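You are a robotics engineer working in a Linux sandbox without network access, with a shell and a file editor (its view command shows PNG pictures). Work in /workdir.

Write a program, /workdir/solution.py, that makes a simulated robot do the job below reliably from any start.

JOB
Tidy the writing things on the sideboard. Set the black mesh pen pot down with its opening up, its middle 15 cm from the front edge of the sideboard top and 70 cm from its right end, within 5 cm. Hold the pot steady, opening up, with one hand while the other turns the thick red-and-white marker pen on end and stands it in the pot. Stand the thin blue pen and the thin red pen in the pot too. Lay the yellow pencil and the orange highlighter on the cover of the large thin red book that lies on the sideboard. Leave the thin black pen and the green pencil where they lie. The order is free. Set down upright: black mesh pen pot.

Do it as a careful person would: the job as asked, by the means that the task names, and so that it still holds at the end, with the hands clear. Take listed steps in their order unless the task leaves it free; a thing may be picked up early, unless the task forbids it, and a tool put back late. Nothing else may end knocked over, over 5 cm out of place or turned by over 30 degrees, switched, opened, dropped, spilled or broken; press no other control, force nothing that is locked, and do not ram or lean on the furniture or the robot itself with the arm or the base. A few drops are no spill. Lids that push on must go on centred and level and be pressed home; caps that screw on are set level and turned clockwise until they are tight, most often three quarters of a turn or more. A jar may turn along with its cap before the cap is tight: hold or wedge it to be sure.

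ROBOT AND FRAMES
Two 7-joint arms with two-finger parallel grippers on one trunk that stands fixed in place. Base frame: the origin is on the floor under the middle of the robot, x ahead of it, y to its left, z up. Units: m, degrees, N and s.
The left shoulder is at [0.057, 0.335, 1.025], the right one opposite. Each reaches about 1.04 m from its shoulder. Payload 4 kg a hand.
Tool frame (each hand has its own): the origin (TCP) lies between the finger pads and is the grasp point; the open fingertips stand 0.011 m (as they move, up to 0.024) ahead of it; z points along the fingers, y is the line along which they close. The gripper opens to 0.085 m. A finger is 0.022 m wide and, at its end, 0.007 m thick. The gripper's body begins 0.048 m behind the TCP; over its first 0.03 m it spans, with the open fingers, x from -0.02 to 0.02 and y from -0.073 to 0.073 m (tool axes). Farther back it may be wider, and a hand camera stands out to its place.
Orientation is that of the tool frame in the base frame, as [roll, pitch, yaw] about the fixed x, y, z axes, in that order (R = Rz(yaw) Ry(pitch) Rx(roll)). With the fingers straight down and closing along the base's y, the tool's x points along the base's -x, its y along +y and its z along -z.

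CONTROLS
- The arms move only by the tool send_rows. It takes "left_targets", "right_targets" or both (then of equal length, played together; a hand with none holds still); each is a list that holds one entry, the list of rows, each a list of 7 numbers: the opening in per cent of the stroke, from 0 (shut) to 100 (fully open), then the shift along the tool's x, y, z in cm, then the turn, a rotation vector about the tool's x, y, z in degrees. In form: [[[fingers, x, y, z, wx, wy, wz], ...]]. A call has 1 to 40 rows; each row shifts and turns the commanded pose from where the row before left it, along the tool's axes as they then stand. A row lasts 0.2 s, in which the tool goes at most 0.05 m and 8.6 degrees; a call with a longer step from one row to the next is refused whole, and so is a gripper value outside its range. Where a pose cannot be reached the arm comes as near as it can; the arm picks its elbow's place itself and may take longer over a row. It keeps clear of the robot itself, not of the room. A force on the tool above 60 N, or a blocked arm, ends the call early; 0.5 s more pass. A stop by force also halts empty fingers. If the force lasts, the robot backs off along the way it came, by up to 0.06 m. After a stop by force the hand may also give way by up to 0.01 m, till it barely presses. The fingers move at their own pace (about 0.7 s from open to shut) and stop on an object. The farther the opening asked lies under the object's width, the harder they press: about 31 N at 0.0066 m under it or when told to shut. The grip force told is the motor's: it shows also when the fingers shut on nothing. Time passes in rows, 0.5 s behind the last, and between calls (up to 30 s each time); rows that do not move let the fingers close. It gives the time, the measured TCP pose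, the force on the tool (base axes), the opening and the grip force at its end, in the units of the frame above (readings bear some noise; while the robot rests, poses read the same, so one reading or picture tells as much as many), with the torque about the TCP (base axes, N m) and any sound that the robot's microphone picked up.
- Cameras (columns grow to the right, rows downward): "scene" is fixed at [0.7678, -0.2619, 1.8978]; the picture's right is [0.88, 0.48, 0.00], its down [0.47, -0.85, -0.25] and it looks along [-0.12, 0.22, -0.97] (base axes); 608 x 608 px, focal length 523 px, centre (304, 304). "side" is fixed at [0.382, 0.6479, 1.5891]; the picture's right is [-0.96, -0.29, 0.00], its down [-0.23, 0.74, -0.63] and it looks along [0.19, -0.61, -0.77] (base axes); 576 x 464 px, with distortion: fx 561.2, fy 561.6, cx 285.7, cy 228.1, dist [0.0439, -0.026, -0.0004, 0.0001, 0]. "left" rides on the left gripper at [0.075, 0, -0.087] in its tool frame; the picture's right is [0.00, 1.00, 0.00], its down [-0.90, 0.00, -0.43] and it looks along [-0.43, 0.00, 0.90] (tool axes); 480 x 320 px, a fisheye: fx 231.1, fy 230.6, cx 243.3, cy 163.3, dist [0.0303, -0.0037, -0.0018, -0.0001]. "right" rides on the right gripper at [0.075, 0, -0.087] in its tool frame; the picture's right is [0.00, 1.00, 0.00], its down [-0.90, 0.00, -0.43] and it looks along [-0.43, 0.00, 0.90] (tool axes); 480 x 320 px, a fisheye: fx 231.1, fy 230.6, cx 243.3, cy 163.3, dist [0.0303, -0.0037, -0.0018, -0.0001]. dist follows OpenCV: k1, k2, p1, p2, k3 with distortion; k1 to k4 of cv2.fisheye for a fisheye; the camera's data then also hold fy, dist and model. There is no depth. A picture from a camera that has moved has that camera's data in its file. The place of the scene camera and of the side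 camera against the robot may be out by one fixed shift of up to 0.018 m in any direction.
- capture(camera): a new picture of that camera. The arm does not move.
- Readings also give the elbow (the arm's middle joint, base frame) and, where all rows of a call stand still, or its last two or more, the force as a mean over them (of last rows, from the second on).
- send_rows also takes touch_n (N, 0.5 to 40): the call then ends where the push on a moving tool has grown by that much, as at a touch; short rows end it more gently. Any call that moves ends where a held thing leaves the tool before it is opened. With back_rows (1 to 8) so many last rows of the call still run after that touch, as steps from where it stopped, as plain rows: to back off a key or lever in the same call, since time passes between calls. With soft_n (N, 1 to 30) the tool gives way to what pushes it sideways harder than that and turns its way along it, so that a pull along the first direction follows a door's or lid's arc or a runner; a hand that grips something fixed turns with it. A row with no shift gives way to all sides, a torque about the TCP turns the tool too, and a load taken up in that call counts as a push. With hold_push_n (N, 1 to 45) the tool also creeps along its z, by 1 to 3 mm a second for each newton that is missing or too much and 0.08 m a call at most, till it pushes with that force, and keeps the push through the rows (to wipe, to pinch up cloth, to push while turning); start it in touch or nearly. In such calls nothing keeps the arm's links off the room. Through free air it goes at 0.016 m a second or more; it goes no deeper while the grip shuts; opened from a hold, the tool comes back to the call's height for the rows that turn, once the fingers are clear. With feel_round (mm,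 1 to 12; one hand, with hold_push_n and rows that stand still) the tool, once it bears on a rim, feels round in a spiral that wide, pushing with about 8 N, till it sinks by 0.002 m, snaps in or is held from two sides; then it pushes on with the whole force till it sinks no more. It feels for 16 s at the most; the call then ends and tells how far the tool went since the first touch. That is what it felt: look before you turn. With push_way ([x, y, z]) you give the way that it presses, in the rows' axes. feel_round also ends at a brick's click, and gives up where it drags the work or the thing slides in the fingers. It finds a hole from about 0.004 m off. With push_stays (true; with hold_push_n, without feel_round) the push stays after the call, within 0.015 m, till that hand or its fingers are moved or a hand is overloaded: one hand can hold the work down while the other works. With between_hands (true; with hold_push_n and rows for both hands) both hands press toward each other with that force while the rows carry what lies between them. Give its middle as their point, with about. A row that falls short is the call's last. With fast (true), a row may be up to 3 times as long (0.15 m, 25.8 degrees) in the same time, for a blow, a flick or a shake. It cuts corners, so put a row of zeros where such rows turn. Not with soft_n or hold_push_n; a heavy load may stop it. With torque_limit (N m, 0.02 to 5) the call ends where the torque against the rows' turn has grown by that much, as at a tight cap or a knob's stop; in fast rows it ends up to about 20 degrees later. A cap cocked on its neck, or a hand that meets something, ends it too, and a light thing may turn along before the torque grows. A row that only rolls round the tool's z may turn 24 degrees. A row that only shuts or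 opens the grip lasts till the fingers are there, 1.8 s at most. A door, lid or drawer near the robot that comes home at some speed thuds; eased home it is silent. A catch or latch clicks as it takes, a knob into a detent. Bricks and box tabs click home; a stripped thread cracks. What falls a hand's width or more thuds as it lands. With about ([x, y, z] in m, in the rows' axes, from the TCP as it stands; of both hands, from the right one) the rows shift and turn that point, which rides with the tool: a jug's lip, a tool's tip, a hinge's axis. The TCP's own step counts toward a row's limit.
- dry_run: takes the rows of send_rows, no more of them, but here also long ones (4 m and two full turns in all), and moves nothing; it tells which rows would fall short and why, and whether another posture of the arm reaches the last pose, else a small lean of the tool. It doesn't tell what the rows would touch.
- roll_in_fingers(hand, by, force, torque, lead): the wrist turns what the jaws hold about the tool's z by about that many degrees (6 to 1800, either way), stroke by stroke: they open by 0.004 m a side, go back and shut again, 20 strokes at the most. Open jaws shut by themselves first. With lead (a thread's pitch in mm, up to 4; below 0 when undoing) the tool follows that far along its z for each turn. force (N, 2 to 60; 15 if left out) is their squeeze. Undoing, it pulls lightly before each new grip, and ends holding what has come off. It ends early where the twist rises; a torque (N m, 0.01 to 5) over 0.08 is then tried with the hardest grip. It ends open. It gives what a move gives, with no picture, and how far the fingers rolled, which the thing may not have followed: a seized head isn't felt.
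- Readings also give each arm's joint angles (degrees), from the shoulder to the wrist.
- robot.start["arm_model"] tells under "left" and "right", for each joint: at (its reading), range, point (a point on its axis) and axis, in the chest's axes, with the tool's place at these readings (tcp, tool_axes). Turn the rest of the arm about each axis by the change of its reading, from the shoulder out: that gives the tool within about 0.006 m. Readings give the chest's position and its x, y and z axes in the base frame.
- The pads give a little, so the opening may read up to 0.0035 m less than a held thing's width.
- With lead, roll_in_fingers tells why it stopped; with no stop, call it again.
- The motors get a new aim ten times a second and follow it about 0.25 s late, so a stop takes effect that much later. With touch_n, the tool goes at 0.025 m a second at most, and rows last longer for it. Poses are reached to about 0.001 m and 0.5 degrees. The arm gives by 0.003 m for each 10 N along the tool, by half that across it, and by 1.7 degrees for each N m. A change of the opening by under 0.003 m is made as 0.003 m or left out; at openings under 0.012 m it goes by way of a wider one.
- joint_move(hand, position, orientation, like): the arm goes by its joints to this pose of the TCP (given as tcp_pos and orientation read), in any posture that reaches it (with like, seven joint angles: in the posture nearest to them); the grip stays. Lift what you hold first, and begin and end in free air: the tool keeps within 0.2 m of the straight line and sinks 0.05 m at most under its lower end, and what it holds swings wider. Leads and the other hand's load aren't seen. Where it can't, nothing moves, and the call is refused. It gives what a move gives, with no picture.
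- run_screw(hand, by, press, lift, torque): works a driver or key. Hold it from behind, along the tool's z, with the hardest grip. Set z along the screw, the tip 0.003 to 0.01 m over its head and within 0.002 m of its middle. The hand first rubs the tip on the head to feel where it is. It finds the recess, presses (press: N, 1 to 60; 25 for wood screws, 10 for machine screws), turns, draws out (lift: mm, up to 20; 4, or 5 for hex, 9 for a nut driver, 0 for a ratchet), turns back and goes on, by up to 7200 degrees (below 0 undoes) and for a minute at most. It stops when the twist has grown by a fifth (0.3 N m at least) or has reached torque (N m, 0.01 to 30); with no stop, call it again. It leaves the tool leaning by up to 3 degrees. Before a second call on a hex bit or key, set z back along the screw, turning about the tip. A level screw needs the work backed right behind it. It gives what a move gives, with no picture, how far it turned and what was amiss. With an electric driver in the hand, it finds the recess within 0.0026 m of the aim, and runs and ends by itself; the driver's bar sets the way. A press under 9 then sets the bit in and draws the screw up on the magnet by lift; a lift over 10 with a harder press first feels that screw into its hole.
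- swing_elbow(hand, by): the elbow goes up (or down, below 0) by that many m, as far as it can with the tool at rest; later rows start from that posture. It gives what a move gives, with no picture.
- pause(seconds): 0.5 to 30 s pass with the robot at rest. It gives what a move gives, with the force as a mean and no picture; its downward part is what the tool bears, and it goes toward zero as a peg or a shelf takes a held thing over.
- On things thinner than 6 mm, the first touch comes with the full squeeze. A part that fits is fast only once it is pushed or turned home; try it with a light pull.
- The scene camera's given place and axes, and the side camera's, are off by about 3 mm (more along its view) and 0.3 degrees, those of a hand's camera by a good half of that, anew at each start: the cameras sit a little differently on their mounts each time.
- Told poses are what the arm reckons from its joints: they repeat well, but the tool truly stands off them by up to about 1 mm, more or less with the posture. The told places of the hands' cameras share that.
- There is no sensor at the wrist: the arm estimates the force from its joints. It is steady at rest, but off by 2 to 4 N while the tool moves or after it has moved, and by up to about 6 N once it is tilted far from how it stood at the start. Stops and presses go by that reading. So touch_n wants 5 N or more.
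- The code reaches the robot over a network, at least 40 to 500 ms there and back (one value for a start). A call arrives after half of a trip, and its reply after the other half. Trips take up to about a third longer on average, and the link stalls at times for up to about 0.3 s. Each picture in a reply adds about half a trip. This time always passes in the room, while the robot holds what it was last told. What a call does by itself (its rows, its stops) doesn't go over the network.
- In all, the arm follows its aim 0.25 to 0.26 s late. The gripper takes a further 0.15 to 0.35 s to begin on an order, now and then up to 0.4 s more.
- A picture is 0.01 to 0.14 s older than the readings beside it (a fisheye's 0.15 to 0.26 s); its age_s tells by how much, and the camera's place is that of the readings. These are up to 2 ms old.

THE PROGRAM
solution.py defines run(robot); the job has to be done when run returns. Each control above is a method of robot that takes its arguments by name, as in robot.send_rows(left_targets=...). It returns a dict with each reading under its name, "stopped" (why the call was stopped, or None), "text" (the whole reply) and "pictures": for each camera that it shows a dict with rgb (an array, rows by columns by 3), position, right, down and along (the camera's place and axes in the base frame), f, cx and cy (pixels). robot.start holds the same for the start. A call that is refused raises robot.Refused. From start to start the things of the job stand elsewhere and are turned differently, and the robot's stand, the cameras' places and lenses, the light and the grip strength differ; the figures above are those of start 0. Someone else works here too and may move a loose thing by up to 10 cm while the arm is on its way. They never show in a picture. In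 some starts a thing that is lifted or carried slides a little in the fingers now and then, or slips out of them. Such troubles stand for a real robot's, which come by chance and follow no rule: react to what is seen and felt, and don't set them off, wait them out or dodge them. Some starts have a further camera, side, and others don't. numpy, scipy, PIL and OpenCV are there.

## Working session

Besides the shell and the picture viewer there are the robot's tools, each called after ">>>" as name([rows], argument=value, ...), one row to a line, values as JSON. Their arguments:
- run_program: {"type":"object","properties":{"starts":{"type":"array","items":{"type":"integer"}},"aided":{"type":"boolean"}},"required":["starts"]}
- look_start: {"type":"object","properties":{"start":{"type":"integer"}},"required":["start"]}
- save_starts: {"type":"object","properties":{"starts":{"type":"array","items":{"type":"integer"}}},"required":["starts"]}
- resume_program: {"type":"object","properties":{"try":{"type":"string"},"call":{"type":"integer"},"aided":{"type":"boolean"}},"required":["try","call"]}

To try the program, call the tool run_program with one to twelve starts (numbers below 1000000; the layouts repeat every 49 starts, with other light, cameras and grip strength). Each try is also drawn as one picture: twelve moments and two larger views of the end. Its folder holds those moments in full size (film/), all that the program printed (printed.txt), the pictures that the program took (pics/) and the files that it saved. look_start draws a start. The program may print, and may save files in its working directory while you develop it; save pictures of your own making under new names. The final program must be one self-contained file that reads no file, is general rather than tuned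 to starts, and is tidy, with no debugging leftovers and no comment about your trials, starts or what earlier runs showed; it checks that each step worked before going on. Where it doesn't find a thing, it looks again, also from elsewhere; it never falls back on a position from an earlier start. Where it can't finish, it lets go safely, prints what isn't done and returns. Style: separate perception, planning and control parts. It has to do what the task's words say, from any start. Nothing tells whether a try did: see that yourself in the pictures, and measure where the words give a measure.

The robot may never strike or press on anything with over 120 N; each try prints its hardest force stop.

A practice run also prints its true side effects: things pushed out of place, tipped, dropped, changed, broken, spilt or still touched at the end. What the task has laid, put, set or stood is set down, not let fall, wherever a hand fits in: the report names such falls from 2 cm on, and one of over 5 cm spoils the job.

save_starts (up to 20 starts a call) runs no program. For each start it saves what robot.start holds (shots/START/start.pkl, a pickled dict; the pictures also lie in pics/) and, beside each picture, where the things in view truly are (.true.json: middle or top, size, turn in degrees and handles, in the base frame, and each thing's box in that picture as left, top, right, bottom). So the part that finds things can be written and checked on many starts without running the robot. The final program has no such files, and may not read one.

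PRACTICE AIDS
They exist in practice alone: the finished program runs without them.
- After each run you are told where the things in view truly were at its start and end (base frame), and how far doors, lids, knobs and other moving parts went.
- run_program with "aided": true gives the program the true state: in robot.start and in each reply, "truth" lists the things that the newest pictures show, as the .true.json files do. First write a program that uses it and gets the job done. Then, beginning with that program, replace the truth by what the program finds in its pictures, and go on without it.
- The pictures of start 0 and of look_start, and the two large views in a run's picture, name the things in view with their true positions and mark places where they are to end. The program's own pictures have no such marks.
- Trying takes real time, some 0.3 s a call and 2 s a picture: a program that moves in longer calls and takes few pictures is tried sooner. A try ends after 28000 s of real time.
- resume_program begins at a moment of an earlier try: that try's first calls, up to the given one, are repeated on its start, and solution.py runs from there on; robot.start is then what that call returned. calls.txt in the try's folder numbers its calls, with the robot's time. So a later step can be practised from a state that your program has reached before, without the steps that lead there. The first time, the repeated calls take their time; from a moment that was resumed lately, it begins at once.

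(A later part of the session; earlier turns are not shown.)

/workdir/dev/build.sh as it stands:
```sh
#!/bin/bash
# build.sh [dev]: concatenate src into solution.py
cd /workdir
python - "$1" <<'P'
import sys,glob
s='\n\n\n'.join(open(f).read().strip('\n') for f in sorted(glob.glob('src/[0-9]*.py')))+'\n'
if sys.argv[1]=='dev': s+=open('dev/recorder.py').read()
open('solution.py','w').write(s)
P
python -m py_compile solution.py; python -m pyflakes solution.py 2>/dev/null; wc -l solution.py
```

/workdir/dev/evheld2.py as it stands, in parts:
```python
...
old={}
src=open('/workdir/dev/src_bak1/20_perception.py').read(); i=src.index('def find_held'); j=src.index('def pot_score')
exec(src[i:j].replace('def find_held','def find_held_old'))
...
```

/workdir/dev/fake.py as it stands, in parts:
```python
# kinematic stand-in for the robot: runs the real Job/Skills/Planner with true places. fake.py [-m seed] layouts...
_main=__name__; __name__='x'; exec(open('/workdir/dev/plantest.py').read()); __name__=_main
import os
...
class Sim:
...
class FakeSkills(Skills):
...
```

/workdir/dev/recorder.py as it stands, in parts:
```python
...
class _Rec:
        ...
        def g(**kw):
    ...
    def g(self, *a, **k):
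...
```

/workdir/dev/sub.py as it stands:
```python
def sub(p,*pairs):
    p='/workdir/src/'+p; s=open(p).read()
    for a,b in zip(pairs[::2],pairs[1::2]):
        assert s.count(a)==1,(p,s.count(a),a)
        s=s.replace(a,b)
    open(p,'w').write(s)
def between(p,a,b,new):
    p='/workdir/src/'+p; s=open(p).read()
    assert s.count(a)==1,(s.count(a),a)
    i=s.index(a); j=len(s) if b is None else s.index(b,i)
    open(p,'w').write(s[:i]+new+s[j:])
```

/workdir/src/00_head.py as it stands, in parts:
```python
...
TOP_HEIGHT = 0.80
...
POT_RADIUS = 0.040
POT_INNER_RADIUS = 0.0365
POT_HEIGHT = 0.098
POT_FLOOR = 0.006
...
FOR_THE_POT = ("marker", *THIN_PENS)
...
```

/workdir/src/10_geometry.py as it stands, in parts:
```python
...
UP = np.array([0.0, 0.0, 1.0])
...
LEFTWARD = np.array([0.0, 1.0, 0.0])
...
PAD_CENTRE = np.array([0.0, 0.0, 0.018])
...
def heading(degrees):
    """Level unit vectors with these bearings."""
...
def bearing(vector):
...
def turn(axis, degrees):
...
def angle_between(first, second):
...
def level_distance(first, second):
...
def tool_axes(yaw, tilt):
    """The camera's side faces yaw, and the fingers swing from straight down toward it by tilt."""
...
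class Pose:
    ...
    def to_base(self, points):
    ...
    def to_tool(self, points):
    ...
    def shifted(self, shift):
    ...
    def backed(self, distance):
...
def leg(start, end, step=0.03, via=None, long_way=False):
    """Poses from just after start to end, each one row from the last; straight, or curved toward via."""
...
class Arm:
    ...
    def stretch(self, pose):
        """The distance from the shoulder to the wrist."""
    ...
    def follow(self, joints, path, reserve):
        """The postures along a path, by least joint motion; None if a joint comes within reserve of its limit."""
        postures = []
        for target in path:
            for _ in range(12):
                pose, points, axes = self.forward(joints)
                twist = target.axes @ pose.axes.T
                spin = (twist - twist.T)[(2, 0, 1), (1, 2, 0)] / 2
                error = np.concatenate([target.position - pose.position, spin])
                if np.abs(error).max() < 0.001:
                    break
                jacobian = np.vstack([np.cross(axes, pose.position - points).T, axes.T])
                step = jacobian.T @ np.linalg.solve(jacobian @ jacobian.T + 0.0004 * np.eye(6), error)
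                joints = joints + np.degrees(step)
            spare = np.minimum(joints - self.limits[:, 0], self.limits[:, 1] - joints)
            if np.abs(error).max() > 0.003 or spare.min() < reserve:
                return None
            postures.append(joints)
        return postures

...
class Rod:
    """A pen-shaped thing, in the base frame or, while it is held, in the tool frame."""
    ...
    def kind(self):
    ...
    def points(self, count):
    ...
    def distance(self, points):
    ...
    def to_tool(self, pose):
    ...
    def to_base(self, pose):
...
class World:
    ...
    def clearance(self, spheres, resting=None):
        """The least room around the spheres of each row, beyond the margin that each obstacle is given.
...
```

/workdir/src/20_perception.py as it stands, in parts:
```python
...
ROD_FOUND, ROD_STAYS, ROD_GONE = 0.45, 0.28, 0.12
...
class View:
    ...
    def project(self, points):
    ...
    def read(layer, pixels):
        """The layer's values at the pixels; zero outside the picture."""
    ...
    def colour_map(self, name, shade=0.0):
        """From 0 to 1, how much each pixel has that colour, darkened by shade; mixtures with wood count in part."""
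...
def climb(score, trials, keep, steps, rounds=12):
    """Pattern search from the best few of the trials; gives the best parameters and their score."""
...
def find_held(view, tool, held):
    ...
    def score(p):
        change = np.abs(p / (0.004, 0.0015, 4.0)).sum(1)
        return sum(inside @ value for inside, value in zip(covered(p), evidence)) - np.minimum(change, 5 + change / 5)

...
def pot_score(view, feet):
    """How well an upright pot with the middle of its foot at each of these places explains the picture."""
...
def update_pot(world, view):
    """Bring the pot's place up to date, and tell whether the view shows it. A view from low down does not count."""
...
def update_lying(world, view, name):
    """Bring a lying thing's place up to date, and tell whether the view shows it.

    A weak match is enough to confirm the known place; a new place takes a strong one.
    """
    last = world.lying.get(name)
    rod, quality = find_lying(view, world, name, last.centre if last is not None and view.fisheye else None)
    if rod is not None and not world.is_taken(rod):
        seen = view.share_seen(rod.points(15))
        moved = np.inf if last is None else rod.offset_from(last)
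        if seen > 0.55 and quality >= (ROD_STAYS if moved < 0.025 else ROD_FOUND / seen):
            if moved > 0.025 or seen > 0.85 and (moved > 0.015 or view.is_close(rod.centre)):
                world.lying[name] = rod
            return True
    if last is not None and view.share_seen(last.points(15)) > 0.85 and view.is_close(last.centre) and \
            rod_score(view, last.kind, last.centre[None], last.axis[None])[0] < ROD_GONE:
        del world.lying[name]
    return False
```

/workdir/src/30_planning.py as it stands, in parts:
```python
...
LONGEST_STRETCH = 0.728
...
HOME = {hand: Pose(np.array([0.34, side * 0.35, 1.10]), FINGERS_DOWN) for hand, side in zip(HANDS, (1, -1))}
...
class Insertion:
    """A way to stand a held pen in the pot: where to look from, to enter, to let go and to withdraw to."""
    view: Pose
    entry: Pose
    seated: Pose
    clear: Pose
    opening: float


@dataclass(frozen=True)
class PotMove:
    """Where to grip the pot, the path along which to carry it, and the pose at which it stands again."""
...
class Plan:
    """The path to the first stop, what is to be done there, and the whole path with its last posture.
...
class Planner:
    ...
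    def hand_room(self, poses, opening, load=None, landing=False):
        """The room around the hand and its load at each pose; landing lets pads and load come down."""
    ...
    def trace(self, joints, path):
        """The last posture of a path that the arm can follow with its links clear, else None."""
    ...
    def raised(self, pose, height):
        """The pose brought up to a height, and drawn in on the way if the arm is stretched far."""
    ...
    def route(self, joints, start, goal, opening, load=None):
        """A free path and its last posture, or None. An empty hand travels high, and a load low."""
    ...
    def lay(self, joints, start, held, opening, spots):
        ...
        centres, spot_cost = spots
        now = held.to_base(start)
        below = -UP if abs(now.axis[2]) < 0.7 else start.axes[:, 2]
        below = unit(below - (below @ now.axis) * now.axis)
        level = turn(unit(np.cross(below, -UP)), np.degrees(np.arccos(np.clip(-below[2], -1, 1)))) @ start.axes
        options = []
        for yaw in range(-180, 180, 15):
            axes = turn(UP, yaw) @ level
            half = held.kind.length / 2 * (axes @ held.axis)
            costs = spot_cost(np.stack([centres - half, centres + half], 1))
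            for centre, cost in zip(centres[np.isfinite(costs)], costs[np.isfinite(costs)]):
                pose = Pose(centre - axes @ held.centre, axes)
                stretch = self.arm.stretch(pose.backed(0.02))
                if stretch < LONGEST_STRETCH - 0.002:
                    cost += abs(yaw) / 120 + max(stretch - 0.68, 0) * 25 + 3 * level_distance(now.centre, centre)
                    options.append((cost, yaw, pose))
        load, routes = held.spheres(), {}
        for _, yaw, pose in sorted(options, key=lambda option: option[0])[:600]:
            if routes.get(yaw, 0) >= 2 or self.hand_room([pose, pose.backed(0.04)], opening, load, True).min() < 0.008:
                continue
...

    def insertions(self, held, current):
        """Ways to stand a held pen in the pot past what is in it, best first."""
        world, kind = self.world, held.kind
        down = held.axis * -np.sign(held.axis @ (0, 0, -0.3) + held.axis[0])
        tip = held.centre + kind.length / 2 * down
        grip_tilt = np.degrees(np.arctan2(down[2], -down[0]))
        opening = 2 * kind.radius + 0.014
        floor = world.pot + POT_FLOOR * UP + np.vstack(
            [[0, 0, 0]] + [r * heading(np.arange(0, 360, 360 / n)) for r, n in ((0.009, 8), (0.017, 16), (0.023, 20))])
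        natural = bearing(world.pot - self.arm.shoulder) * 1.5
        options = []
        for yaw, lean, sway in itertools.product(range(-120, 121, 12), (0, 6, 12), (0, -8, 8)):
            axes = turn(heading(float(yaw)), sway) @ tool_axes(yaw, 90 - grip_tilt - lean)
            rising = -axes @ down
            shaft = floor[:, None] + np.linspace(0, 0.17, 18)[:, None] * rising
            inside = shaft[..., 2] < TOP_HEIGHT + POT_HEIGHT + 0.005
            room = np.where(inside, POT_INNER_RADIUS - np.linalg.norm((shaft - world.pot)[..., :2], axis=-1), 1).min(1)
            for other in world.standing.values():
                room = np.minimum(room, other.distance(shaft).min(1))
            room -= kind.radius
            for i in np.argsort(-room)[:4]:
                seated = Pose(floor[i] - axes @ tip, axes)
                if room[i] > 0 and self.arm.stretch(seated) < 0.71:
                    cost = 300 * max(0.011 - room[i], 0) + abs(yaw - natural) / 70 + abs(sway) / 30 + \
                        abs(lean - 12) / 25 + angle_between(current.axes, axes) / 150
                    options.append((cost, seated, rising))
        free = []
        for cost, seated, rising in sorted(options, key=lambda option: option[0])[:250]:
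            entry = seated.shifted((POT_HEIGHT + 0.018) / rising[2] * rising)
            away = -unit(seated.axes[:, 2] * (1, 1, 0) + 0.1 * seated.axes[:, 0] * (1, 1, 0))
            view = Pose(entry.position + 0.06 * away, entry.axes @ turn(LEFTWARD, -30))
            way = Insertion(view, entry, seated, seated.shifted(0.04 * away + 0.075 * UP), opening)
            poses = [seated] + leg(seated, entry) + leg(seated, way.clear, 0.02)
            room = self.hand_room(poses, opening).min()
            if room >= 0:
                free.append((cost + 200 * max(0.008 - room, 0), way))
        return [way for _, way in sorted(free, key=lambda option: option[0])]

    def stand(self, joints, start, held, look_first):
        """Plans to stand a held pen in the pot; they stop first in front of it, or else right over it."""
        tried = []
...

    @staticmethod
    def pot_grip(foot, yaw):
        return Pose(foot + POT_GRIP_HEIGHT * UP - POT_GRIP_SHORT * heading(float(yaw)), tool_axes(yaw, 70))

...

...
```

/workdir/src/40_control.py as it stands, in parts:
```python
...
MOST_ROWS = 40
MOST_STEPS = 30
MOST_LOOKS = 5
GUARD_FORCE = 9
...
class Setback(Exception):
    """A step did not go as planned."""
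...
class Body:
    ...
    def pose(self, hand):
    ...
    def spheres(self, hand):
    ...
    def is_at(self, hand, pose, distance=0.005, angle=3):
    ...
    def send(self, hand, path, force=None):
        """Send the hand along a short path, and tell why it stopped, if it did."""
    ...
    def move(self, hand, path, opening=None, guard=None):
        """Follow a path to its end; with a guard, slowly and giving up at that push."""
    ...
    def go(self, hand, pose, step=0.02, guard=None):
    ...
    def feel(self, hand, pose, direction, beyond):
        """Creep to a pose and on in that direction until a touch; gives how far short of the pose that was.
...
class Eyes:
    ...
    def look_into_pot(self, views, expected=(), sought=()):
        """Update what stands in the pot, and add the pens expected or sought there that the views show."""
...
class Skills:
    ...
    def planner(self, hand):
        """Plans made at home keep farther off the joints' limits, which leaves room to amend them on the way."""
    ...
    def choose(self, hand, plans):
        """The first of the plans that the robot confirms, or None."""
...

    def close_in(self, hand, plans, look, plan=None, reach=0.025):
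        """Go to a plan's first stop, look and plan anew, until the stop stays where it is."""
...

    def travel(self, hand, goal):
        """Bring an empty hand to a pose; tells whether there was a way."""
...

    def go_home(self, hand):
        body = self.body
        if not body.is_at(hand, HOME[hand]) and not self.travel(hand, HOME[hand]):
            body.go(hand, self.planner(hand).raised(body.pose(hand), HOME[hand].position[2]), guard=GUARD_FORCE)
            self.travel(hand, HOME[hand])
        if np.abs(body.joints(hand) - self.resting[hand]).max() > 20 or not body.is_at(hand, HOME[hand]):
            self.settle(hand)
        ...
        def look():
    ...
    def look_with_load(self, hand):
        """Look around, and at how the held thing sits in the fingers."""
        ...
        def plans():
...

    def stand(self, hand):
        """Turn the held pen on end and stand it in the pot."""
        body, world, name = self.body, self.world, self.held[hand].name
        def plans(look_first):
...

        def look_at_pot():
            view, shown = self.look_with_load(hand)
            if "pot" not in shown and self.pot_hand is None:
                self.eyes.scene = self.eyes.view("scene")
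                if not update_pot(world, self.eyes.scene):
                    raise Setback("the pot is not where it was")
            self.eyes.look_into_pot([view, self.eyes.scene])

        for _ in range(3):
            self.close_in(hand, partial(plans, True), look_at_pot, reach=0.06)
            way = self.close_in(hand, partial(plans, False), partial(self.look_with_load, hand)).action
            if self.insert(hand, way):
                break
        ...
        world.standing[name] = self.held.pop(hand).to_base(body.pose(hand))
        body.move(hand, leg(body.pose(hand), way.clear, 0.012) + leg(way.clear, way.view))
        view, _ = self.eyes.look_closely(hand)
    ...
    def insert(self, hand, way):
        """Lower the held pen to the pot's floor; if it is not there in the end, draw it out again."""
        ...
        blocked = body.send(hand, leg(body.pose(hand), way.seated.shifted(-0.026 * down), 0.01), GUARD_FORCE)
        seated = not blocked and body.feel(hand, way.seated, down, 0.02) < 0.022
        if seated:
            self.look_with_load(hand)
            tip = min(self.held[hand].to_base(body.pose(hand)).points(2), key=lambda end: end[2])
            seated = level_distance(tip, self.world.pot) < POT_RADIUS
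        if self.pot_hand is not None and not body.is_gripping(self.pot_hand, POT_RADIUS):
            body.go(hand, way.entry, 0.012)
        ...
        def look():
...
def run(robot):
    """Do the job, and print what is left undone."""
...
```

```bash
cd /workdir && export OMP_NUM_THREADS=1 && cat > dev/tmp2.py <<'E'
import sys; sys.path.insert(0,'/workdir/dev')
from sub import *
sub('20_perception.py','(0.004, 0.0015, 4.0)','(0.004, 0.0015, 3.0)',
'''    A weak match is enough to confirm the known place; a new place takes a strong one.
''','''    A weak match is enough to confirm the known place; a new place takes a strong one. From close by, any dark
    gap looks like the black pen, so the hands' cameras do not move that one to a new place.
''','''        if seen > 0.55 and quality >= (ROD_STAYS if moved < 0.025 else ROD_FOUND / seen):
''','''        may_move = last is None or name != "black pen" or not view.fisheye
        if seen > 0.55 and (quality >= ROD_STAYS if moved < 0.025 else may_move and quality >= ROD_FOUND / seen):
''')
sub('30_planning.py','''        down = held.axis * -np.sign(held.axis @ (0, 0, -0.3) + held.axis[0])
''','''        down = held.axis * np.copysign(1, (held.centre - PAD_CENTRE) @ held.axis)
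''','''            half = held.kind.length / 2 * (axes @ held.axis)
            costs = spot_cost(np.stack([centres - half, centres + half], 1))
            for centre, cost in zip(centres[np.isfinite(costs)], costs[np.isfinite(costs)]):
''','''            lying = Rod(held.name, np.zeros(3), axes @ held.axis).spheres() + np.pad(centres, ((0, 0), (0, 1)))[:, None]
            costs = spot_cost(lying[:, (0, -1), :3])
            free = np.isfinite(costs) & (self.world.clearance(lying, slice(None)) >= 0.008)
            for centre, cost in zip(centres[free], costs[free]):
''')
between('40_control.py','    def close_in(','    def travel(','''    def require(self, hand, plans):
        plan = self.choose(hand, plans)
        if plan is None:
            raise Setback(f"the {hand} hand has no way to go on")
        return plan

    def close_in(self, hand, plans, look, plan=None):
        """Go to a plan's first stop, look and plan anew, until the stop stays about where it is."""
        plan = plan or self.require(hand, plans())
        for _ in range(MOST_LOOKS):
            self.body.move(hand, plan.approach, plan.opening)
            look()
            plan = self.require(hand, plans())
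            if self.body.is_at(hand, plan.approach[-1], 0.025, 20):
                break
        self.body.move(hand, plan.approach, plan.opening)
        return plan

''')
sub('40_control.py','MOST_LOOKS = 5','MOST_LOOKS = 4','''        def look_at_pot():
            view, shown = self.look_with_load(hand)
            if "pot" not in shown and self.pot_hand is None:
                self.eyes.scene = self.eyes.view("scene")
                if not update_pot(world, self.eyes.scene):
                    raise Setback("the pot is not where it was")
            self.eyes.look_into_pot([view, self.eyes.scene])

        for _ in range(3):
            self.close_in(hand, partial(plans, True), look_at_pot, reach=0.06)
''','''        for _ in range(3):
            body.move(hand, self.require(hand, plans(True)).approach)
            self.look_at_pot(hand)
''','''    def stand(self, hand):
''','''    def look_at_pot(self, hand):
        """Before a pen goes in, see where the pot is and what stands in it."""
        view, shown = self.look_with_load(hand)
        if "pot" not in shown and self.pot_hand is None:
            self.eyes.scene = self.eyes.view("scene")
            if not update_pot(self.world, self.eyes.scene):
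                raise Setback("the pot is not where it was")
        self.eyes.look_into_pot([view, self.eyes.scene])

    def stand(self, hand):
''','''        seated = not blocked and body.feel(hand, way.seated, down, 0.02) < 0.022
        if seated:
            self.look_with_load(hand)
            tip = min(self.held[hand].to_base(body.pose(hand)).points(2), key=lambda end: end[2])
            seated = level_distance(tip, self.world.pot) < POT_RADIUS
''','''        short = np.inf if blocked else body.feel(hand, way.seated, down, 0.02)
        seated = short < 0.022
        if seated:
            self.look_with_load(hand)
            tip = min(self.held[hand].to_base(body.pose(hand)).points(2), key=lambda end: end[2])
            on_floor = short > -0.016 or abs(tip[2] - TOP_HEIGHT - POT_FLOOR) < 0.01
            seated = on_floor and level_distance(tip, self.world.pot) < POT_RADIUS
''')
E
python dev/tmp2.py && dev/build.sh && python dev/lint.py; cat dev/fake.py | head -120; grep -h -A4 "> insert" runs/01[0-5]_start*/log.txt | grep "feel short" | awk '{print $NF}' | sort -n | awk '{a[NR]=$1} END{print NR; for(i=1;i<=8;i++) printf a[i]" "; print ""; for(i=NR-8;i<=NR;i++) printf a[i]" "}'
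```

```text
1916 solution.py
long find_held 47
1916 lines
# kinematic stand-in for the robot: runs the real Job/Skills/Planner with true places. fake.py [-m seed] layouts...
_main=__name__; __name__='x'; exec(open('/workdir/dev/plantest.py').read()); __name__=_main
import os
if os.environ.get('PATCH'): exec(os.environ['PATCH'])
class Sim:
    def __init__(s,layout,rng=None):
        s.w,s.start=make(layout); s.log=[]; s.rng=rng; s.carry={}; s.spare=99; s.j2=99; s.wall=9; s.moved=set(); s.resets=0
    def disturb(s,name):
        if s.rng is None or name in s.moved or s.rng.random()>0.4: s.moved.add(name); return
        s.moved.add(name); w=s.w
        for _ in range(200):
            d=heading(s.rng.uniform(0,360))*s.rng.uniform(0.04,0.1)
            if name=='pot':
                f=w.pot+d
                if w.margin(f)>0.05 and w.book.margin(f)<-0.07 and all(r.distance(f)>0.05 for r in w.lying.values()): w.move_pot(f); s.log.append('*pot'); return
            else:
                r=w.lying[name]; r=Rod(name,r.centre+d,heading(bearing(r.axis)+s.rng.uniform(-15,15))); P=r.points(15)
                if w.margin(P).min()>0.005 and w.book.margin(P).max()<-0.02 and np.linalg.norm((P-w.pot)[:,:2],axis=1).min()>0.055 and all(o.distance(P).min()>0.012 for n,o in w.lying.items() if n!=name) and cKDTree(w.plant).query(P[:,:2])[0].min()>0.0:
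                    w.lying[name]=r; s.log.append('*'+name[:3]); return
class FakeBody(Body):
    def __init__(s,sim):
        super().__init__(sim); s.sim=sim; s.readings=dict(s.readings); s.q={h:np.array(s.readings[h+'_joint angles']) for h in HANDS}; s.wd={h:STROKE for h in HANDS}
    def pose(s,h): return s.arms[h].forward(s.q[h])[0]
    def joints(s,h): return s.q[h]
    def width(s,h): return s.wd[h]
    def can_follow(s,h,path): return True
    def send(s,h,path,force=None):
        for r in rows_along(s.pose(h),path,0): assert np.linalg.norm(r[1:4])<=5 and np.linalg.norm(r[4:])<=8.6,r
        sim=s.sim; w=sim.w; arm=s.arms[h]
        for p in path:
            q=arm.follow(s.q[h],[p],1)
            if q is None: sim.log.append('SHORT'); break
            s.q[h]=q=q[0]; sim.spare=min(sim.spare,np.minimum(q-arm.limits[:,0],arm.limits[:,1]-q)[[0,1,2,4,5,6]].min()); sim.j2=min(sim.j2,q[1])
            sp=arm.link_spheres(q); sim.wall=min(sim.wall,(w.left-sp[:,1]-sp[:,3]).min())
        P=s.pose(h); a=s.asked[h]; c=sim.carry.get(h)
        if isinstance(c,Rod) and a>0:
            r=sim.carry.pop(h).to_base(P)
            if abs(r.axis[2])>0.7:
                up=r.axis*np.sign(r.axis[2]); foot=r.centre-up*r.kind.length/2; d=unit(w.pot+0.098*UP+heading(bearing(up))*(0.0365-r.kind.radius)-foot)
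                w.standing[r.name]=Rod(r.name,foot+d*r.kind.length/2,d)
            else: w.lying[r.name]=r
        elif c=='pot':
            w.move_pot(pot_under(P))
            if a>0.08: del sim.carry[h]
        elif c is None and a==0:
            n=min(w.lying,key=lambda n:w.lying[n].distance(P.position)); r=w.lying.pop(n).to_tool(P); sim.carry[h]=r
        elif c is None and a==POT_GRIP_OPENING: sim.carry[h]='pot'
        c=sim.carry.get(h); s.wd[h]=a if c is None else 0.078 if c=='pot' else 2*c.kind.radius
    def feel(s,h,pose,direction,beyond): s.send(h,leg(s.pose(h),pose)); return 0.0
    def swing(s,h,pose,like):
        if abs(s.q[h][4])>100 and s.q[h][5]<0 or s.q[h][1]<-15: s.sim.log.append('flip')
        q0=np.array(like,float); arm=s.arms[h]; s.sim.resets+=1
        s.q[h]=arm.follow(q0,leg(arm.forward(q0)[0],pose),1)[-1]; return True
class FakeEyes(Eyes):
    def __init__(s,sim,body): s.sim=sim; s.body=body; s.world=World(0,0,0,0); s.scene=None; s.sync()
    def sync(s):
        for k,v in vars(s.sim.w).items(): setattr(s.world,k,dict(v) if isinstance(v,dict) else v)
        return {'pot',*s.world.lying}
    def look_over(s): s.sync()
    def look_closely(s,h,held=None):
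        P=s.body.pose(h).position
        if held is None and h not in s.sim.carry:
            for n,r in list(s.sim.w.lying.items()):
                if n in FOR_THE_BOOK+FOR_THE_POT and r.distance(P)<0.06 and s.sim.w.book.margin(r.centre)<0 and n==s.sim.target: s.sim.disturb(n)
            if s.sim.target=='pot': s.sim.disturb('pot')
        return None,s.sync()
    def look_into_pot(s,*a,**k): s.sync()
def find_held(view,tool,held): return held,1.0
class FakeSkills(Skills):
    def __init__(s,sim):
        s.sim=sim; s.body=FakeBody(sim); s.eyes=FakeEyes(sim,s.body); s.world=s.eyes.world; s.held={}; s.pot_hand=None; s.resting={}; sim.target=None
    def survey(s):
        for h in HANDS: s.settle(h)
        s.sim.log=[]; s.sim.resets=0; s.sim.spare=s.sim.j2=99
    def inspect(s,*a): pass
    def pick(s,h,name,*a): s.sim.target=name; super().pick(h,name,*a); s.sim.target=None
    def grasp(s,h,g): s.sim.log.append(f'{g.held.name[:3]}:{h[0]}{g.cost:.1f}'); super().grasp(h,g)
    def lay(s,h,spots):
        n=s.held[h].name; super().lay(h,spots); m=s.world.book.margin(s.world.lying[n].points(2)).min(); s.sim.log.append(f'm{m*1000:.0f}' if m>0 else 'ASIDE')
    def hold_pot(s,h,plan): s.sim.target='pot'; super().hold_pot(h,plan); s.sim.target=None; s.sim.log.append(f'pot:{h[0]}{bearing(s.body.pose(h).axes[:,2]):.0f}')
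    def travel(s,h,goal):
        ok=super().travel(h,goal)
        if not ok: s.sim.log.append('noroute')
        return ok
Skills=FakeSkills
if __name__=='__main__':
    args=sys.argv[1:]; seed=None
    if args[:1]==['-m']: seed=int(args[1]); args=args[2:]
    _p=print
    for L in [int(a) for a in args] or range(49):
        sim=Sim(L,None if seed is None else np.random.default_rng(seed*100+L)); t=time.process_time()
        print=lambda *a: sim.log.append('['+str(a[0])[:60]+']')
        run(sim); sim.log=[x for x in sim.log if 'are tidied' not in x]
        _p(f'{L:2d} {time.process_time()-t:3.0f}s sp{sim.spare:.0f} j2 {sim.j2:.0f} wall{sim.wall*100:.0f} rs{sim.resets}',' '.join(sim.log),flush=True)
160
-18.9 -5.8 -5.2 -5.0 -4.9 -4.6 -4.5 -4.3 
5.0 5.0 5.1 5.7 7.0 8.8 9.9 11.3 19.4 
```

```bash
cd /workdir && export OMP_NUM_THREADS=1 && cat > dev/tmp2.py <<'E'
import sys; sys.path.insert(0,'/workdir/dev')
from sub import *
between('20_perception.py','def find_held(','def pot_score(','''def bands_met(kind, centres, axes, eye, rays):
    """For each band and pose of a pen in the tool's xz plane, which rays meet that band, on its side or end."""
    first, last = min(band[1] for band in kind.bands), max(band[2] for band in kind.bands)
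    normals = np.cross(LEFTWARD, axes)
    height = ((eye - centres) * normals).sum(1, keepdims=True)
    depths = [(side * np.sign(height) * kind.radius - height) / (normals @ rays.T + 1e-9) for side in (1, -1)]
    near, far = (((eye - centres) * axes).sum(1, keepdims=True) + depth * (axes @ rays.T) for depth in depths)
    hit = (depths[0] > 0) & (np.minimum(near, far) < last) & (np.maximum(near, far) > first)
    along = np.clip(near, first + 0.002, last - 0.002)
    return [hit & (along > start) & (along < end) for _, start, end in kind.bands]


def find_held(view, tool, held):
    """Where a held pen now sits in the fingers, seen by that hand's camera, and how well that matches.

    The pen can only slide and pivot in the plane between the pads, which the camera sees as one line.
    """
    kind = held.kind
    eye = tool.to_tool(view.position)
    angles = np.radians(np.arange(-66, 15, 0.4))
    rays = np.column_stack([np.sin(angles), 0 * angles, np.cos(angles)])
    aside = np.array([-2.5, -0.7, -0.35, 0, 0.35, 0.7, 2.5])[:, None, None] * kind.radius * LEFTWARD
    lanes = view.project(tool.to_base(eye * (1, 0, 1) + 0.13 * rays + aside))
    matching, evidence = [], []
    for colour, _, _ in kind.bands:
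        shades = (0.0,) if colour in ("white", "dark") else (0.0, 0.5, 1.0)
        values = np.max([view.read(view.colour_map(colour, shade), lanes) for shade in shades], axis=0)
        matching.append(np.sort(values[1:-1], axis=0)[-2:].mean(0))
        gain, background = matching[-1] - 0.5, np.minimum(values[0], values[-1])
        evidence.append(np.where(gain > 0, gain * (1 - background), gain) * (0.3 if colour == "dark" else 1.0))
    across = np.cross(LEFTWARD, held.axis)
    overhang = (held.centre - PAD_CENTRE) @ held.axis
    pivot = held.centre - overhang * held.axis

    def poses(p):
        twist = np.radians(p[:, 2:])
        axes = np.cos(twist) * held.axis + np.sin(twist) * across
        return pivot + p[:, 1:2] * across + (overhang + p[:, :1]) * axes, axes

    def score(p):
        support = sum(met @ value for met, value in zip(bands_met(kind, *poses(p), eye, rays), evidence))
        change = np.abs(p / (0.004, 0.0015, 3.0)).sum(1)
        return support - np.minimum(change, 5 + change / 5)

    trials = list(itertools.product(np.arange(-0.03, 0.031, 0.003), (-0.004, 0, 0.004), np.arange(-120, 121, 3.0)))
    centres, axes = poses(climb(score, trials, 8, (0.0015, 0.001, 1.5), 6)[0][None])
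    values = np.concatenate([value[met[0]] for met, value in zip(bands_met(kind, centres, axes, eye, rays), matching)])
    return Rod(held.name, centres[0], axes[0]), float(values.sum() / max(len(values), 12))


''')
E
python dev/tmp2.py && dev/build.sh && python dev/lint.py; python dev/evheld2.py | tail -14; timeout 500 python dev/fake.py -m 3 0 5 12 23 34 44
```

```text
1916 solution.py
1916 lines
12_111 171 red pen in q0.83 old0.40 [3. 4.] [4. 0.] dang 5
13_147 163 red pen in q0.85 old0.37 [2. 5.] [-4.  1.] dang 5
14_182 49 highlighter out q0.91 old0.68 [-2. -6.] [-2. -5.] dang 0
14_191 180 red pen out q0.92 old0.66 [-2. -6.] [-2. -2.] dang -5
15_181 89 marker out q0.87 old0.30 [-6. -4.] [  3. -37.] dang 33
('blue pen', 'in') 54 q [0.81  0.839 0.913] rms new [3.481 0.732] old [2.856 0.808]
('blue pen', 'out') 113 q [0.836 0.877 0.952] rms new [3.602 0.79 ] old [3.052 0.926]
('highlighter', 'out') 65 q [0.776 0.848 0.946] rms new [2.067 1.552] old [2.079 1.522]
('marker', 'in') 55 q [0.782 0.869 0.93 ] rms new [2.644 1.178] old [8.472 5.424]
('marker', 'out') 116 q [0.731 0.807 0.908] rms new [2.953 1.143] old [2.589 4.919]
('red pen', 'in') 54 q [0.796 0.829 0.884] rms new [2.582 1.485] old [3.481 0.793]
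('red pen', 'out') 136 q [0.834 0.872 0.927] rms new [2.446 0.865] old [3.523 0.774]
('yellow pencil', 'out') 54 q [0.842 0.857 0.916] rms new [5.652 0.775] old [5.78  0.759]
35.254030956
 0  20s sp7 j2 -7 wall16 rs1 yel:r0.0 m45 hig:r2.8 m49 *pot pot:l-60 mar:r0.0 blu:l0.0 red:l0.0
 5  23s sp7 j2 -9 wall17 rs2 yel:r0.0 m45 hig:r0.2 m37 pot:l-60 mar:r0.0 *blu blu:l0.5 *red red:l0.0
12  23s sp3 j2 -9 wall20 rs2 yel:r0.0 m40 *hig hig:r0.0 m43 *pot pot:l-75 mar:r0.3 *blu blu:l0.3 red:l0.0
23  21s sp9 j2 -7 wall5 rs3 *yel yel:r0.0 m34 *hig hig:r2.6 m52 *pot pot:l-60 mar:r0.0 blu:l0.0 red:l0.0
34  25s sp6 j2 -8 wall15 rs1 yel:r0.0 m42 hig:r0.0 m41 *pot pot:l-75 *mar mar:r0.0 *blu blu:l0.0 *red red:l0.0
44  26s sp11 j2 -8 wall10 rs1 yel:r0.7 m44 hig:r0.0 m37 pot:l-75 *mar mar:r0.0 *blu blu:l0.0 *red red:l0.0
```

```bash
cd /workdir && export OMP_NUM_THREADS=1 && cat > dev/faketwist.py <<'E'
__name__='x'; exec(open('/workdir/dev/fake.py').read())
_g=FakeSkills.grasp
def grasp(s,h,g):
    _g(s,h,g); n=g.held.name
    if n not in s.sim.tw:
        s.sim.tw.add(n); r=s.held[h]; tw=s.sim.twist*(1 if n in FOR_THE_POT else 0.3)
        if n in FOR_THE_POT: s.body.go(h,s.body.pose(h).shifted(0.09*UP))
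        R=turn(LEFTWARD,tw); p=r.centre-((r.centre-PAD_CENTRE)@r.axis)*r.axis
        s.held[h]=s.sim.carry[h]=Rod(n,p+R@(r.centre-p),R@r.axis)
FakeSkills.grasp=grasp
_p=print
for L in (0,7,23):
  for tw in (20,36,60,80,100):
    sim=Sim(L); sim.tw=set(); sim.twist=tw; t=time.process_time()
    print=lambda *a: sim.log.append('['+str(a[0])[:60]+']')
    run(sim); _p(L,tw,f'{time.process_time()-t:3.0f}s',' '.join(sim.log),flush=True)
E
timeout 570 python dev/faketwist.py
```

```text
0 20  19s yel:r0.0 m45 hig:r2.8 m49 pot:l-60 mar:r0.0 blu:l0.0 red:l0.0 [The writing things are tidied.]
0 36  17s yel:r0.0 m45 hig:r2.8 m49 pot:l-60 mar:r0.0 noroute SHORT [Setback: the right hand fell short] noroute SHORT [Setback: the right hand fell short] noroute SHORT [Setback: the right hand fell short] noroute SHORT [Setback: the right hand fell short] noroute SHORT [Setback: the right hand fell short] noroute SHORT [Setback: the right hand fell short] noroute SHORT [Setback: the right hand fell short] noroute SHORT [Setback: the right hand fell short] noroute SHORT [Setback: the right hand fell short] noroute SHORT [Setback: the right hand fell short] noroute SHORT [Setback: the right hand fell short] noroute SHORT [Setback: the right hand fell short] noroute SHORT [Setback: the right hand fell short] noroute SHORT [Setback: the right hand fell short] noroute SHORT [Setback: the right hand fell short] noroute SHORT [Setback: the right hand fell short] noroute SHORT [Setback: the right hand fell short] noroute SHORT [Setback: the right hand fell short] noroute SHORT [Setback: the right hand fell short] noroute SHORT [Setback: the right hand fell short] noroute SHORT [Setback: the right hand fell short] noroute SHORT [Setback: the right hand fell short] noroute SHORT [Setback: the right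 hand fell short] noroute SHORT [Setback: the right hand fell short] noroute SHORT [Setback: the right hand fell short] noroute SHORT [Setback: the right hand fell short] noroute SHORT [Setback: the right hand fell short] noroute SHORT [Giving up: the right hand fell short] [Not done: stand the blue pen in the pot; stand the red pen i]
0 60  18s yel:r0.0 m45 hig:r2.8 m49 pot:l-60 mar:r0.0 [Setback: the right hand has no way to go on] blu:l0.0 [Setback: the left hand has no way to go on] red:l0.0 [Setback: the left hand has no way to go on] [The writing things are tidied.]
0 80  21s yel:r0.0 m45 hig:r2.8 m49 pot:l-60 mar:r0.0 blu:l0.0 [Setback: the left hand has no way to go on] red:l0.0 [Setback: the left hand has no way to go on] [The writing things are tidied.]
0 100  25s yel:r0.0 m45 hig:r2.8 m47 pot:l-60 mar:r0.0 blu:l0.0 [Setback: the left hand has no way to go on] red:l0.0 SHORT [Setback: the left hand fell short] noroute SHORT [Setback: the left hand fell short] noroute SHORT [Setback: the left hand fell short] noroute SHORT [Setback: the left hand fell short] noroute SHORT [Setback: the left hand fell short] noroute SHORT [Setback: the left hand fell short] noroute SHORT [Setback: the left hand fell short] noroute SHORT [Setback: the left hand fell short] noroute SHORT [Setback: the left hand fell short] noroute SHORT [Setback: the left hand fell short] noroute SHORT [Setback: the left hand fell short] noroute SHORT [Setback: the left hand fell short] noroute SHORT [Setback: the left hand fell short] noroute SHORT [Setback: the left hand fell short] noroute SHORT [Setback: the left hand fell short] noroute SHORT [Setback: the left hand fell short] noroute SHORT [Setback: the left hand fell short] noroute SHORT [Setback: the left hand fell short] noroute SHORT [Setback: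 the left hand fell short] noroute SHORT [Setback: the left hand fell short] noroute SHORT [Setback: the left hand fell short] noroute SHORT [Setback: the left hand fell short] noroute SHORT [Setback: the left hand fell short] noroute SHORT [Setback: the left hand fell short] noroute SHORT [Setback: the left hand fell short] noroute SHORT [Setback: the left hand fell short] noroute SHORT [Giving up: the left hand fell short] [The writing things are tidied.]
7 20  24s yel:r0.0 m46 pot:l-60 mar:r0.0 hig:l3.3 ASIDE hig:r0.0 m69 blu:l0.3 red:l0.0 [The writing things are tidied.]
7 36  23s yel:r0.0 m46 pot:l-60 mar:r0.0 SHORT [Setback: the right hand fell short] hig:l3.3 ASIDE hig:r0.0 m69 blu:l0.3 red:l0.0 [The writing things are tidied.]
7 60  22s yel:r0.0 m46 pot:l-60 mar:r0.0 SHORT [Setback: the right hand fell short] hig:l3.3 ASIDE hig:r0.0 m69 blu:l0.3 [Setback: the left hand has no way to go on] red:l0.0 [Setback: the left hand has no way to go on] [The writing things are tidied.]
7 80  22s yel:r0.0 m46 pot:l-60 mar:r0.0 [Setback: the right hand has no way to go on] hig:l3.3 ASIDE hig:r0.0 m69 blu:l0.3 SHORT [Setback: the left hand fell short] red:l0.0 [The writing things are tidied.]
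7 100  29s yel:r0.0 m44 pot:l-60 mar:r0.0 [Setback: the right hand has no way to go on] ASIDE pot:l-60 mar:r0.0 hig:l3.3 ASIDE hig:r0.0 m34 blu:l0.3 [Setback: the left hand has no way to go on] red:l0.0 [The writing things are tidied.]
23 20  19s yel:r0.0 m33 hig:r0.8 m49 pot:l-60 mar:r0.0 blu:l0.0 red:l0.0 [The writing things are tidied.]
23 36  18s yel:r0.0 m34 hig:r0.8 m38 pot:l-60 mar:r0.0 blu:l0.0 red:l0.0 [The writing things are tidied.]
23 60  19s yel:r0.0 m39 hig:r0.8 m51 pot:l-60 mar:r0.0 SHORT [Setback: the right hand fell short] blu:l0.0 [Setback: the left hand has no way to go on] red:l0.0 [Setback: the left hand has no way to go on] [The writing things are tidied.]
23 80  19s yel:r0.0 m44 hig:r0.8 m51 pot:l-60 mar:r0.0 [Setback: the right hand has no way to go on] blu:l0.0 [Setback: the left hand has no way to go on] red:l0.0 [Setback: the left hand has no way to go on] [The writing things are tidied.]
23 100  25s yel:r0.0 m44 hig:r0.8 m51 pot:l-60 mar:r0.0 [Setback: the right hand has no way to go on] ASIDE pot:l-60 mar:r0.0 blu:l0.0 red:l0.0 SHORT [Setback: the left hand fell short] [The writing things are tidied.]
```

```bash
cd /workdir && export OMP_NUM_THREADS=1 && cat > dev/tmp2.py <<'E'
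import sys; sys.path.insert(0,'/workdir/dev')
from sub import *
sub('10_geometry.py','''        postures = []
        for target in path:
''','''        def spare(angles):
            return np.minimum(angles - self.limits[:, 0], self.limits[:, 1] - angles)

        postures, least = [], np.minimum(reserve, spare(joints) - 0.5)
        for target in path:
''','''            spare = np.minimum(joints - self.limits[:, 0], self.limits[:, 1] - joints)
            if np.abs(error).max() > 0.003 or spare.min() < reserve:
''','''            if np.abs(error).max() > 0.003 or np.any(spare(joints) < least):
''')
between('30_planning.py','    def insertions(','    @staticmethod\n    def pot_grip','''    def insertions(self, held, current):
        """Ways to stand a held pen in the pot past what is in it, best first."""
        world, kind = self.world, held.kind
        down = held.axis * np.copysign(1, (held.centre - PAD_CENTRE) @ held.axis)
        tip = held.centre + kind.length / 2 * down
        upright_tilt = np.degrees(np.arctan2(-down[0], down[2]))
        opening = 2 * kind.radius + 0.014
        floor = world.pot + POT_FLOOR * UP + np.vstack(
            [[0, 0, 0]] + [r * heading(np.arange(0, 360, 360 / n)) for r, n in ((0.009, 8), (0.017, 16), (0.023, 20))])
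        natural = bearing(world.pot - self.arm.shoulder) * 1.5
        leans = (0, 6, 12) if upright_tilt > 45 else (-18, -12, -6, 0)
        options = []
        for yaw, lean, sway in itertools.product(range(-120, 121, 12), leans, (0, -8, 8)):
            axes = turn(heading(float(yaw)), sway) @ tool_axes(yaw, upright_tilt - lean)
            rising = -axes @ down
            shaft = floor[:, None] + np.linspace(0, 0.17, 18)[:, None] * rising
            inside = shaft[..., 2] < TOP_HEIGHT + POT_HEIGHT + 0.005
            room = np.where(inside, POT_INNER_RADIUS - np.linalg.norm((shaft - world.pot)[..., :2], axis=-1), 1).min(1)
            for other in world.standing.values():
                room = np.minimum(room, other.distance(shaft).min(1))
            room -= kind.radius
            for i in np.argsort(-room)[:4]:
                seated = Pose(floor[i] - axes @ tip, axes)
                entry = seated.shifted((POT_HEIGHT + 0.018) / rising[2] * rising)
                if room[i] > 0 and self.arm.stretch(seated) < 0.71 and self.arm.stretch(entry) < LONGEST_STRETCH:
                    cost = 300 * max(0.011 - room[i], 0) + abs(yaw - natural) / 70 + abs(sway) / 30 + \\
                        abs(abs(lean) - 12) / 25 + angle_between(current.axes, axes) / 150
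                    options.append((cost, seated, entry, -heading(float(yaw)), upright_tilt - lean))
        free = []
        for cost, seated, entry, away, tilt in sorted(options, key=lambda option: option[0])[:250]:
            view = Pose(entry.position + 0.06 * away, entry.axes @ turn(LEFTWARD, -np.clip(tilt - 25, 0, 30)))
            way = Insertion(view, entry, seated, seated.shifted(0.04 * away + 0.075 * UP), opening)
            poses = [seated] + leg(seated, entry) + leg(seated, way.clear, 0.02)
            room = self.hand_room(poses, opening).min()
            if room >= 0:
                free.append((cost + 200 * max(0.008 - room, 0), way))
        return [way for _, way in sorted(free, key=lambda option: option[0])]

    def stand(self, joints, start, held, look_first):
        """Plans to stand a held pen in the pot; they stop first in front of it, or else right over it."""
        tried = []
        for way in self.insertions(held, start):
            if any(angle_between(way.seated.axes, axes) < 13 for axes in tried):
                continue
            if len(tried) >= 8:
                return
            tried.append(way.seated.axes)
            stop = way.view if look_first else way.entry
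            found = self.route(joints, start, stop, 2 * held.kind.radius, held.spheres())
            if found is not None:
                rest = leg(stop, way.entry) + leg(way.entry, way.seated) + way.withdrawal(way.seated)
                end = self.trace(found[1], rest)
                if end is not None:
                    yield Plan(found[0], way, found[0] + rest, end)

''')
sub('30_planning.py','''    clear: Pose
    opening: float
''','''    clear: Pose
    opening: float

    def withdrawal(self, start):
        return leg(start, self.clear, 0.012) + leg(self.clear, self.view)
''')
sub('40_control.py','body.move(hand, leg(body.pose(hand), way.clear, 0.012) + leg(way.clear, way.view))','body.move(hand, way.withdrawal(body.pose(hand)))',
'''        if not body.is_at(hand, HOME[hand]) and not self.travel(hand, HOME[hand]):
            body.go(hand, self.planner(hand).raised(body.pose(hand), HOME[hand].position[2]), guard=GUARD_FORCE)
            self.travel(hand, HOME[hand])
''','''        for _ in range(3):
            if body.is_at(hand, HOME[hand]) or self.travel(hand, HOME[hand]):
                break
            pose = body.pose(hand)
            retreat = self.planner(hand).raised(pose.backed(0.03), HOME[hand].position[2])
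            body.send(hand, leg(pose, retreat, 0.02)[:MOST_ROWS], GUARD_FORCE)
''','''    def go_home(self, hand):
''','''    def go_home(self, hand):
        """Bring an empty hand home. Where no path is found, it first backs off upward, as far as it gets."""
''')
E
python dev/tmp2.py && dev/build.sh && python dev/lint.py; sed -i 's/^MOST_STEPS.*//' dev/faketwist.py; sed -i 's/^_p=print/_p=print; MOST_STEPS=10/' dev/faketwist.py; timeout 570 python dev/faketwist.py | cut -c1-330
```

```text
1925 solution.py
1925 lines
0 20  19s yel:r0.0 m45 hig:r2.8 m49 pot:l-60 mar:r0.0 blu:l0.0 red:l0.0 [The writing things are tidied.]
0 36  19s yel:r0.0 m45 hig:r2.8 m49 pot:l-60 mar:r0.0 blu:l0.0 red:l0.0 [The writing things are tidied.]
0 60  19s yel:r0.0 m45 hig:r2.8 m49 pot:l-60 mar:r0.0 blu:l0.0 red:l0.0 [The writing things are tidied.]
0 80  20s yel:r0.0 m45 hig:r2.8 m49 pot:l-60 mar:r0.0 blu:l0.0 red:l0.0 [The writing things are tidied.]
0 100  19s yel:r0.0 m45 hig:r2.8 m47 pot:l-60 mar:r0.0 blu:l0.0 red:l0.0 [The writing things are tidied.]
7 20  22s yel:r0.0 m46 pot:l-60 mar:r0.0 hig:l3.3 ASIDE hig:r0.0 m69 blu:l0.3 red:l0.0 [The writing things are tidied.]
7 36  22s yel:r0.0 m46 pot:l-60 mar:r0.0 hig:l3.3 ASIDE hig:r0.0 m69 blu:l0.3 red:l0.0 [The writing things are tidied.]
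7 60  22s yel:r0.0 m46 pot:l-60 mar:r0.0 hig:l3.3 ASIDE hig:r0.0 m69 blu:l0.3 red:l0.0 [The writing things are tidied.]
7 80  21s yel:r0.0 m46 pot:l-60 mar:r0.0 hig:l3.3 ASIDE hig:r0.0 m69 blu:l0.3 red:l0.0 [The writing things are tidied.]
7 100  23s yel:r0.0 m44 pot:l-60 mar:r0.0 hig:l3.3 ASIDE hig:r0.0 m34 blu:l0.3 red:l0.0 [Setback: the left hand has no way to go on] [The writing things are tidied.]
23 20  20s yel:r0.0 m33 hig:r0.8 m49 pot:l-60 mar:r0.0 blu:l0.0 red:l0.0 [The writing things are tidied.]
23 36  20s yel:r0.0 m34 hig:r0.8 m38 pot:l-60 mar:r0.0 blu:l0.0 red:l0.0 [The writing things are tidied.]
23 60  19s yel:r0.0 m39 hig:r0.8 m51 pot:l-60 mar:r0.0 blu:l0.0 red:l0.0 [The writing things are tidied.]
23 80  19s yel:r0.0 m44 hig:r0.8 m51 pot:l-60 mar:r0.0 blu:l0.0 red:l0.0 [The writing things are tidied.]
23 100  19s yel:r0.0 m44 hig:r0.8 m51 pot:l-60 mar:r0.0 blu:l0.0 red:l0.0 [The writing things are tidied.]
```

```bash
cd /workdir && dev/build.sh dev && tail -3 solution.py
```

```text
2017 solution.py
        _log(_tb.format_exc()); print(_tb.format_exc()[-900:])
    w = _S['job'].world
    print(f"cpu {_tm.process_time() - t:.0f} calls {_S['calls']} goal {w.pot_goal[:2]} depth {w.back - w.front:.3f} len {w.left - w.right:.3f}")
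```

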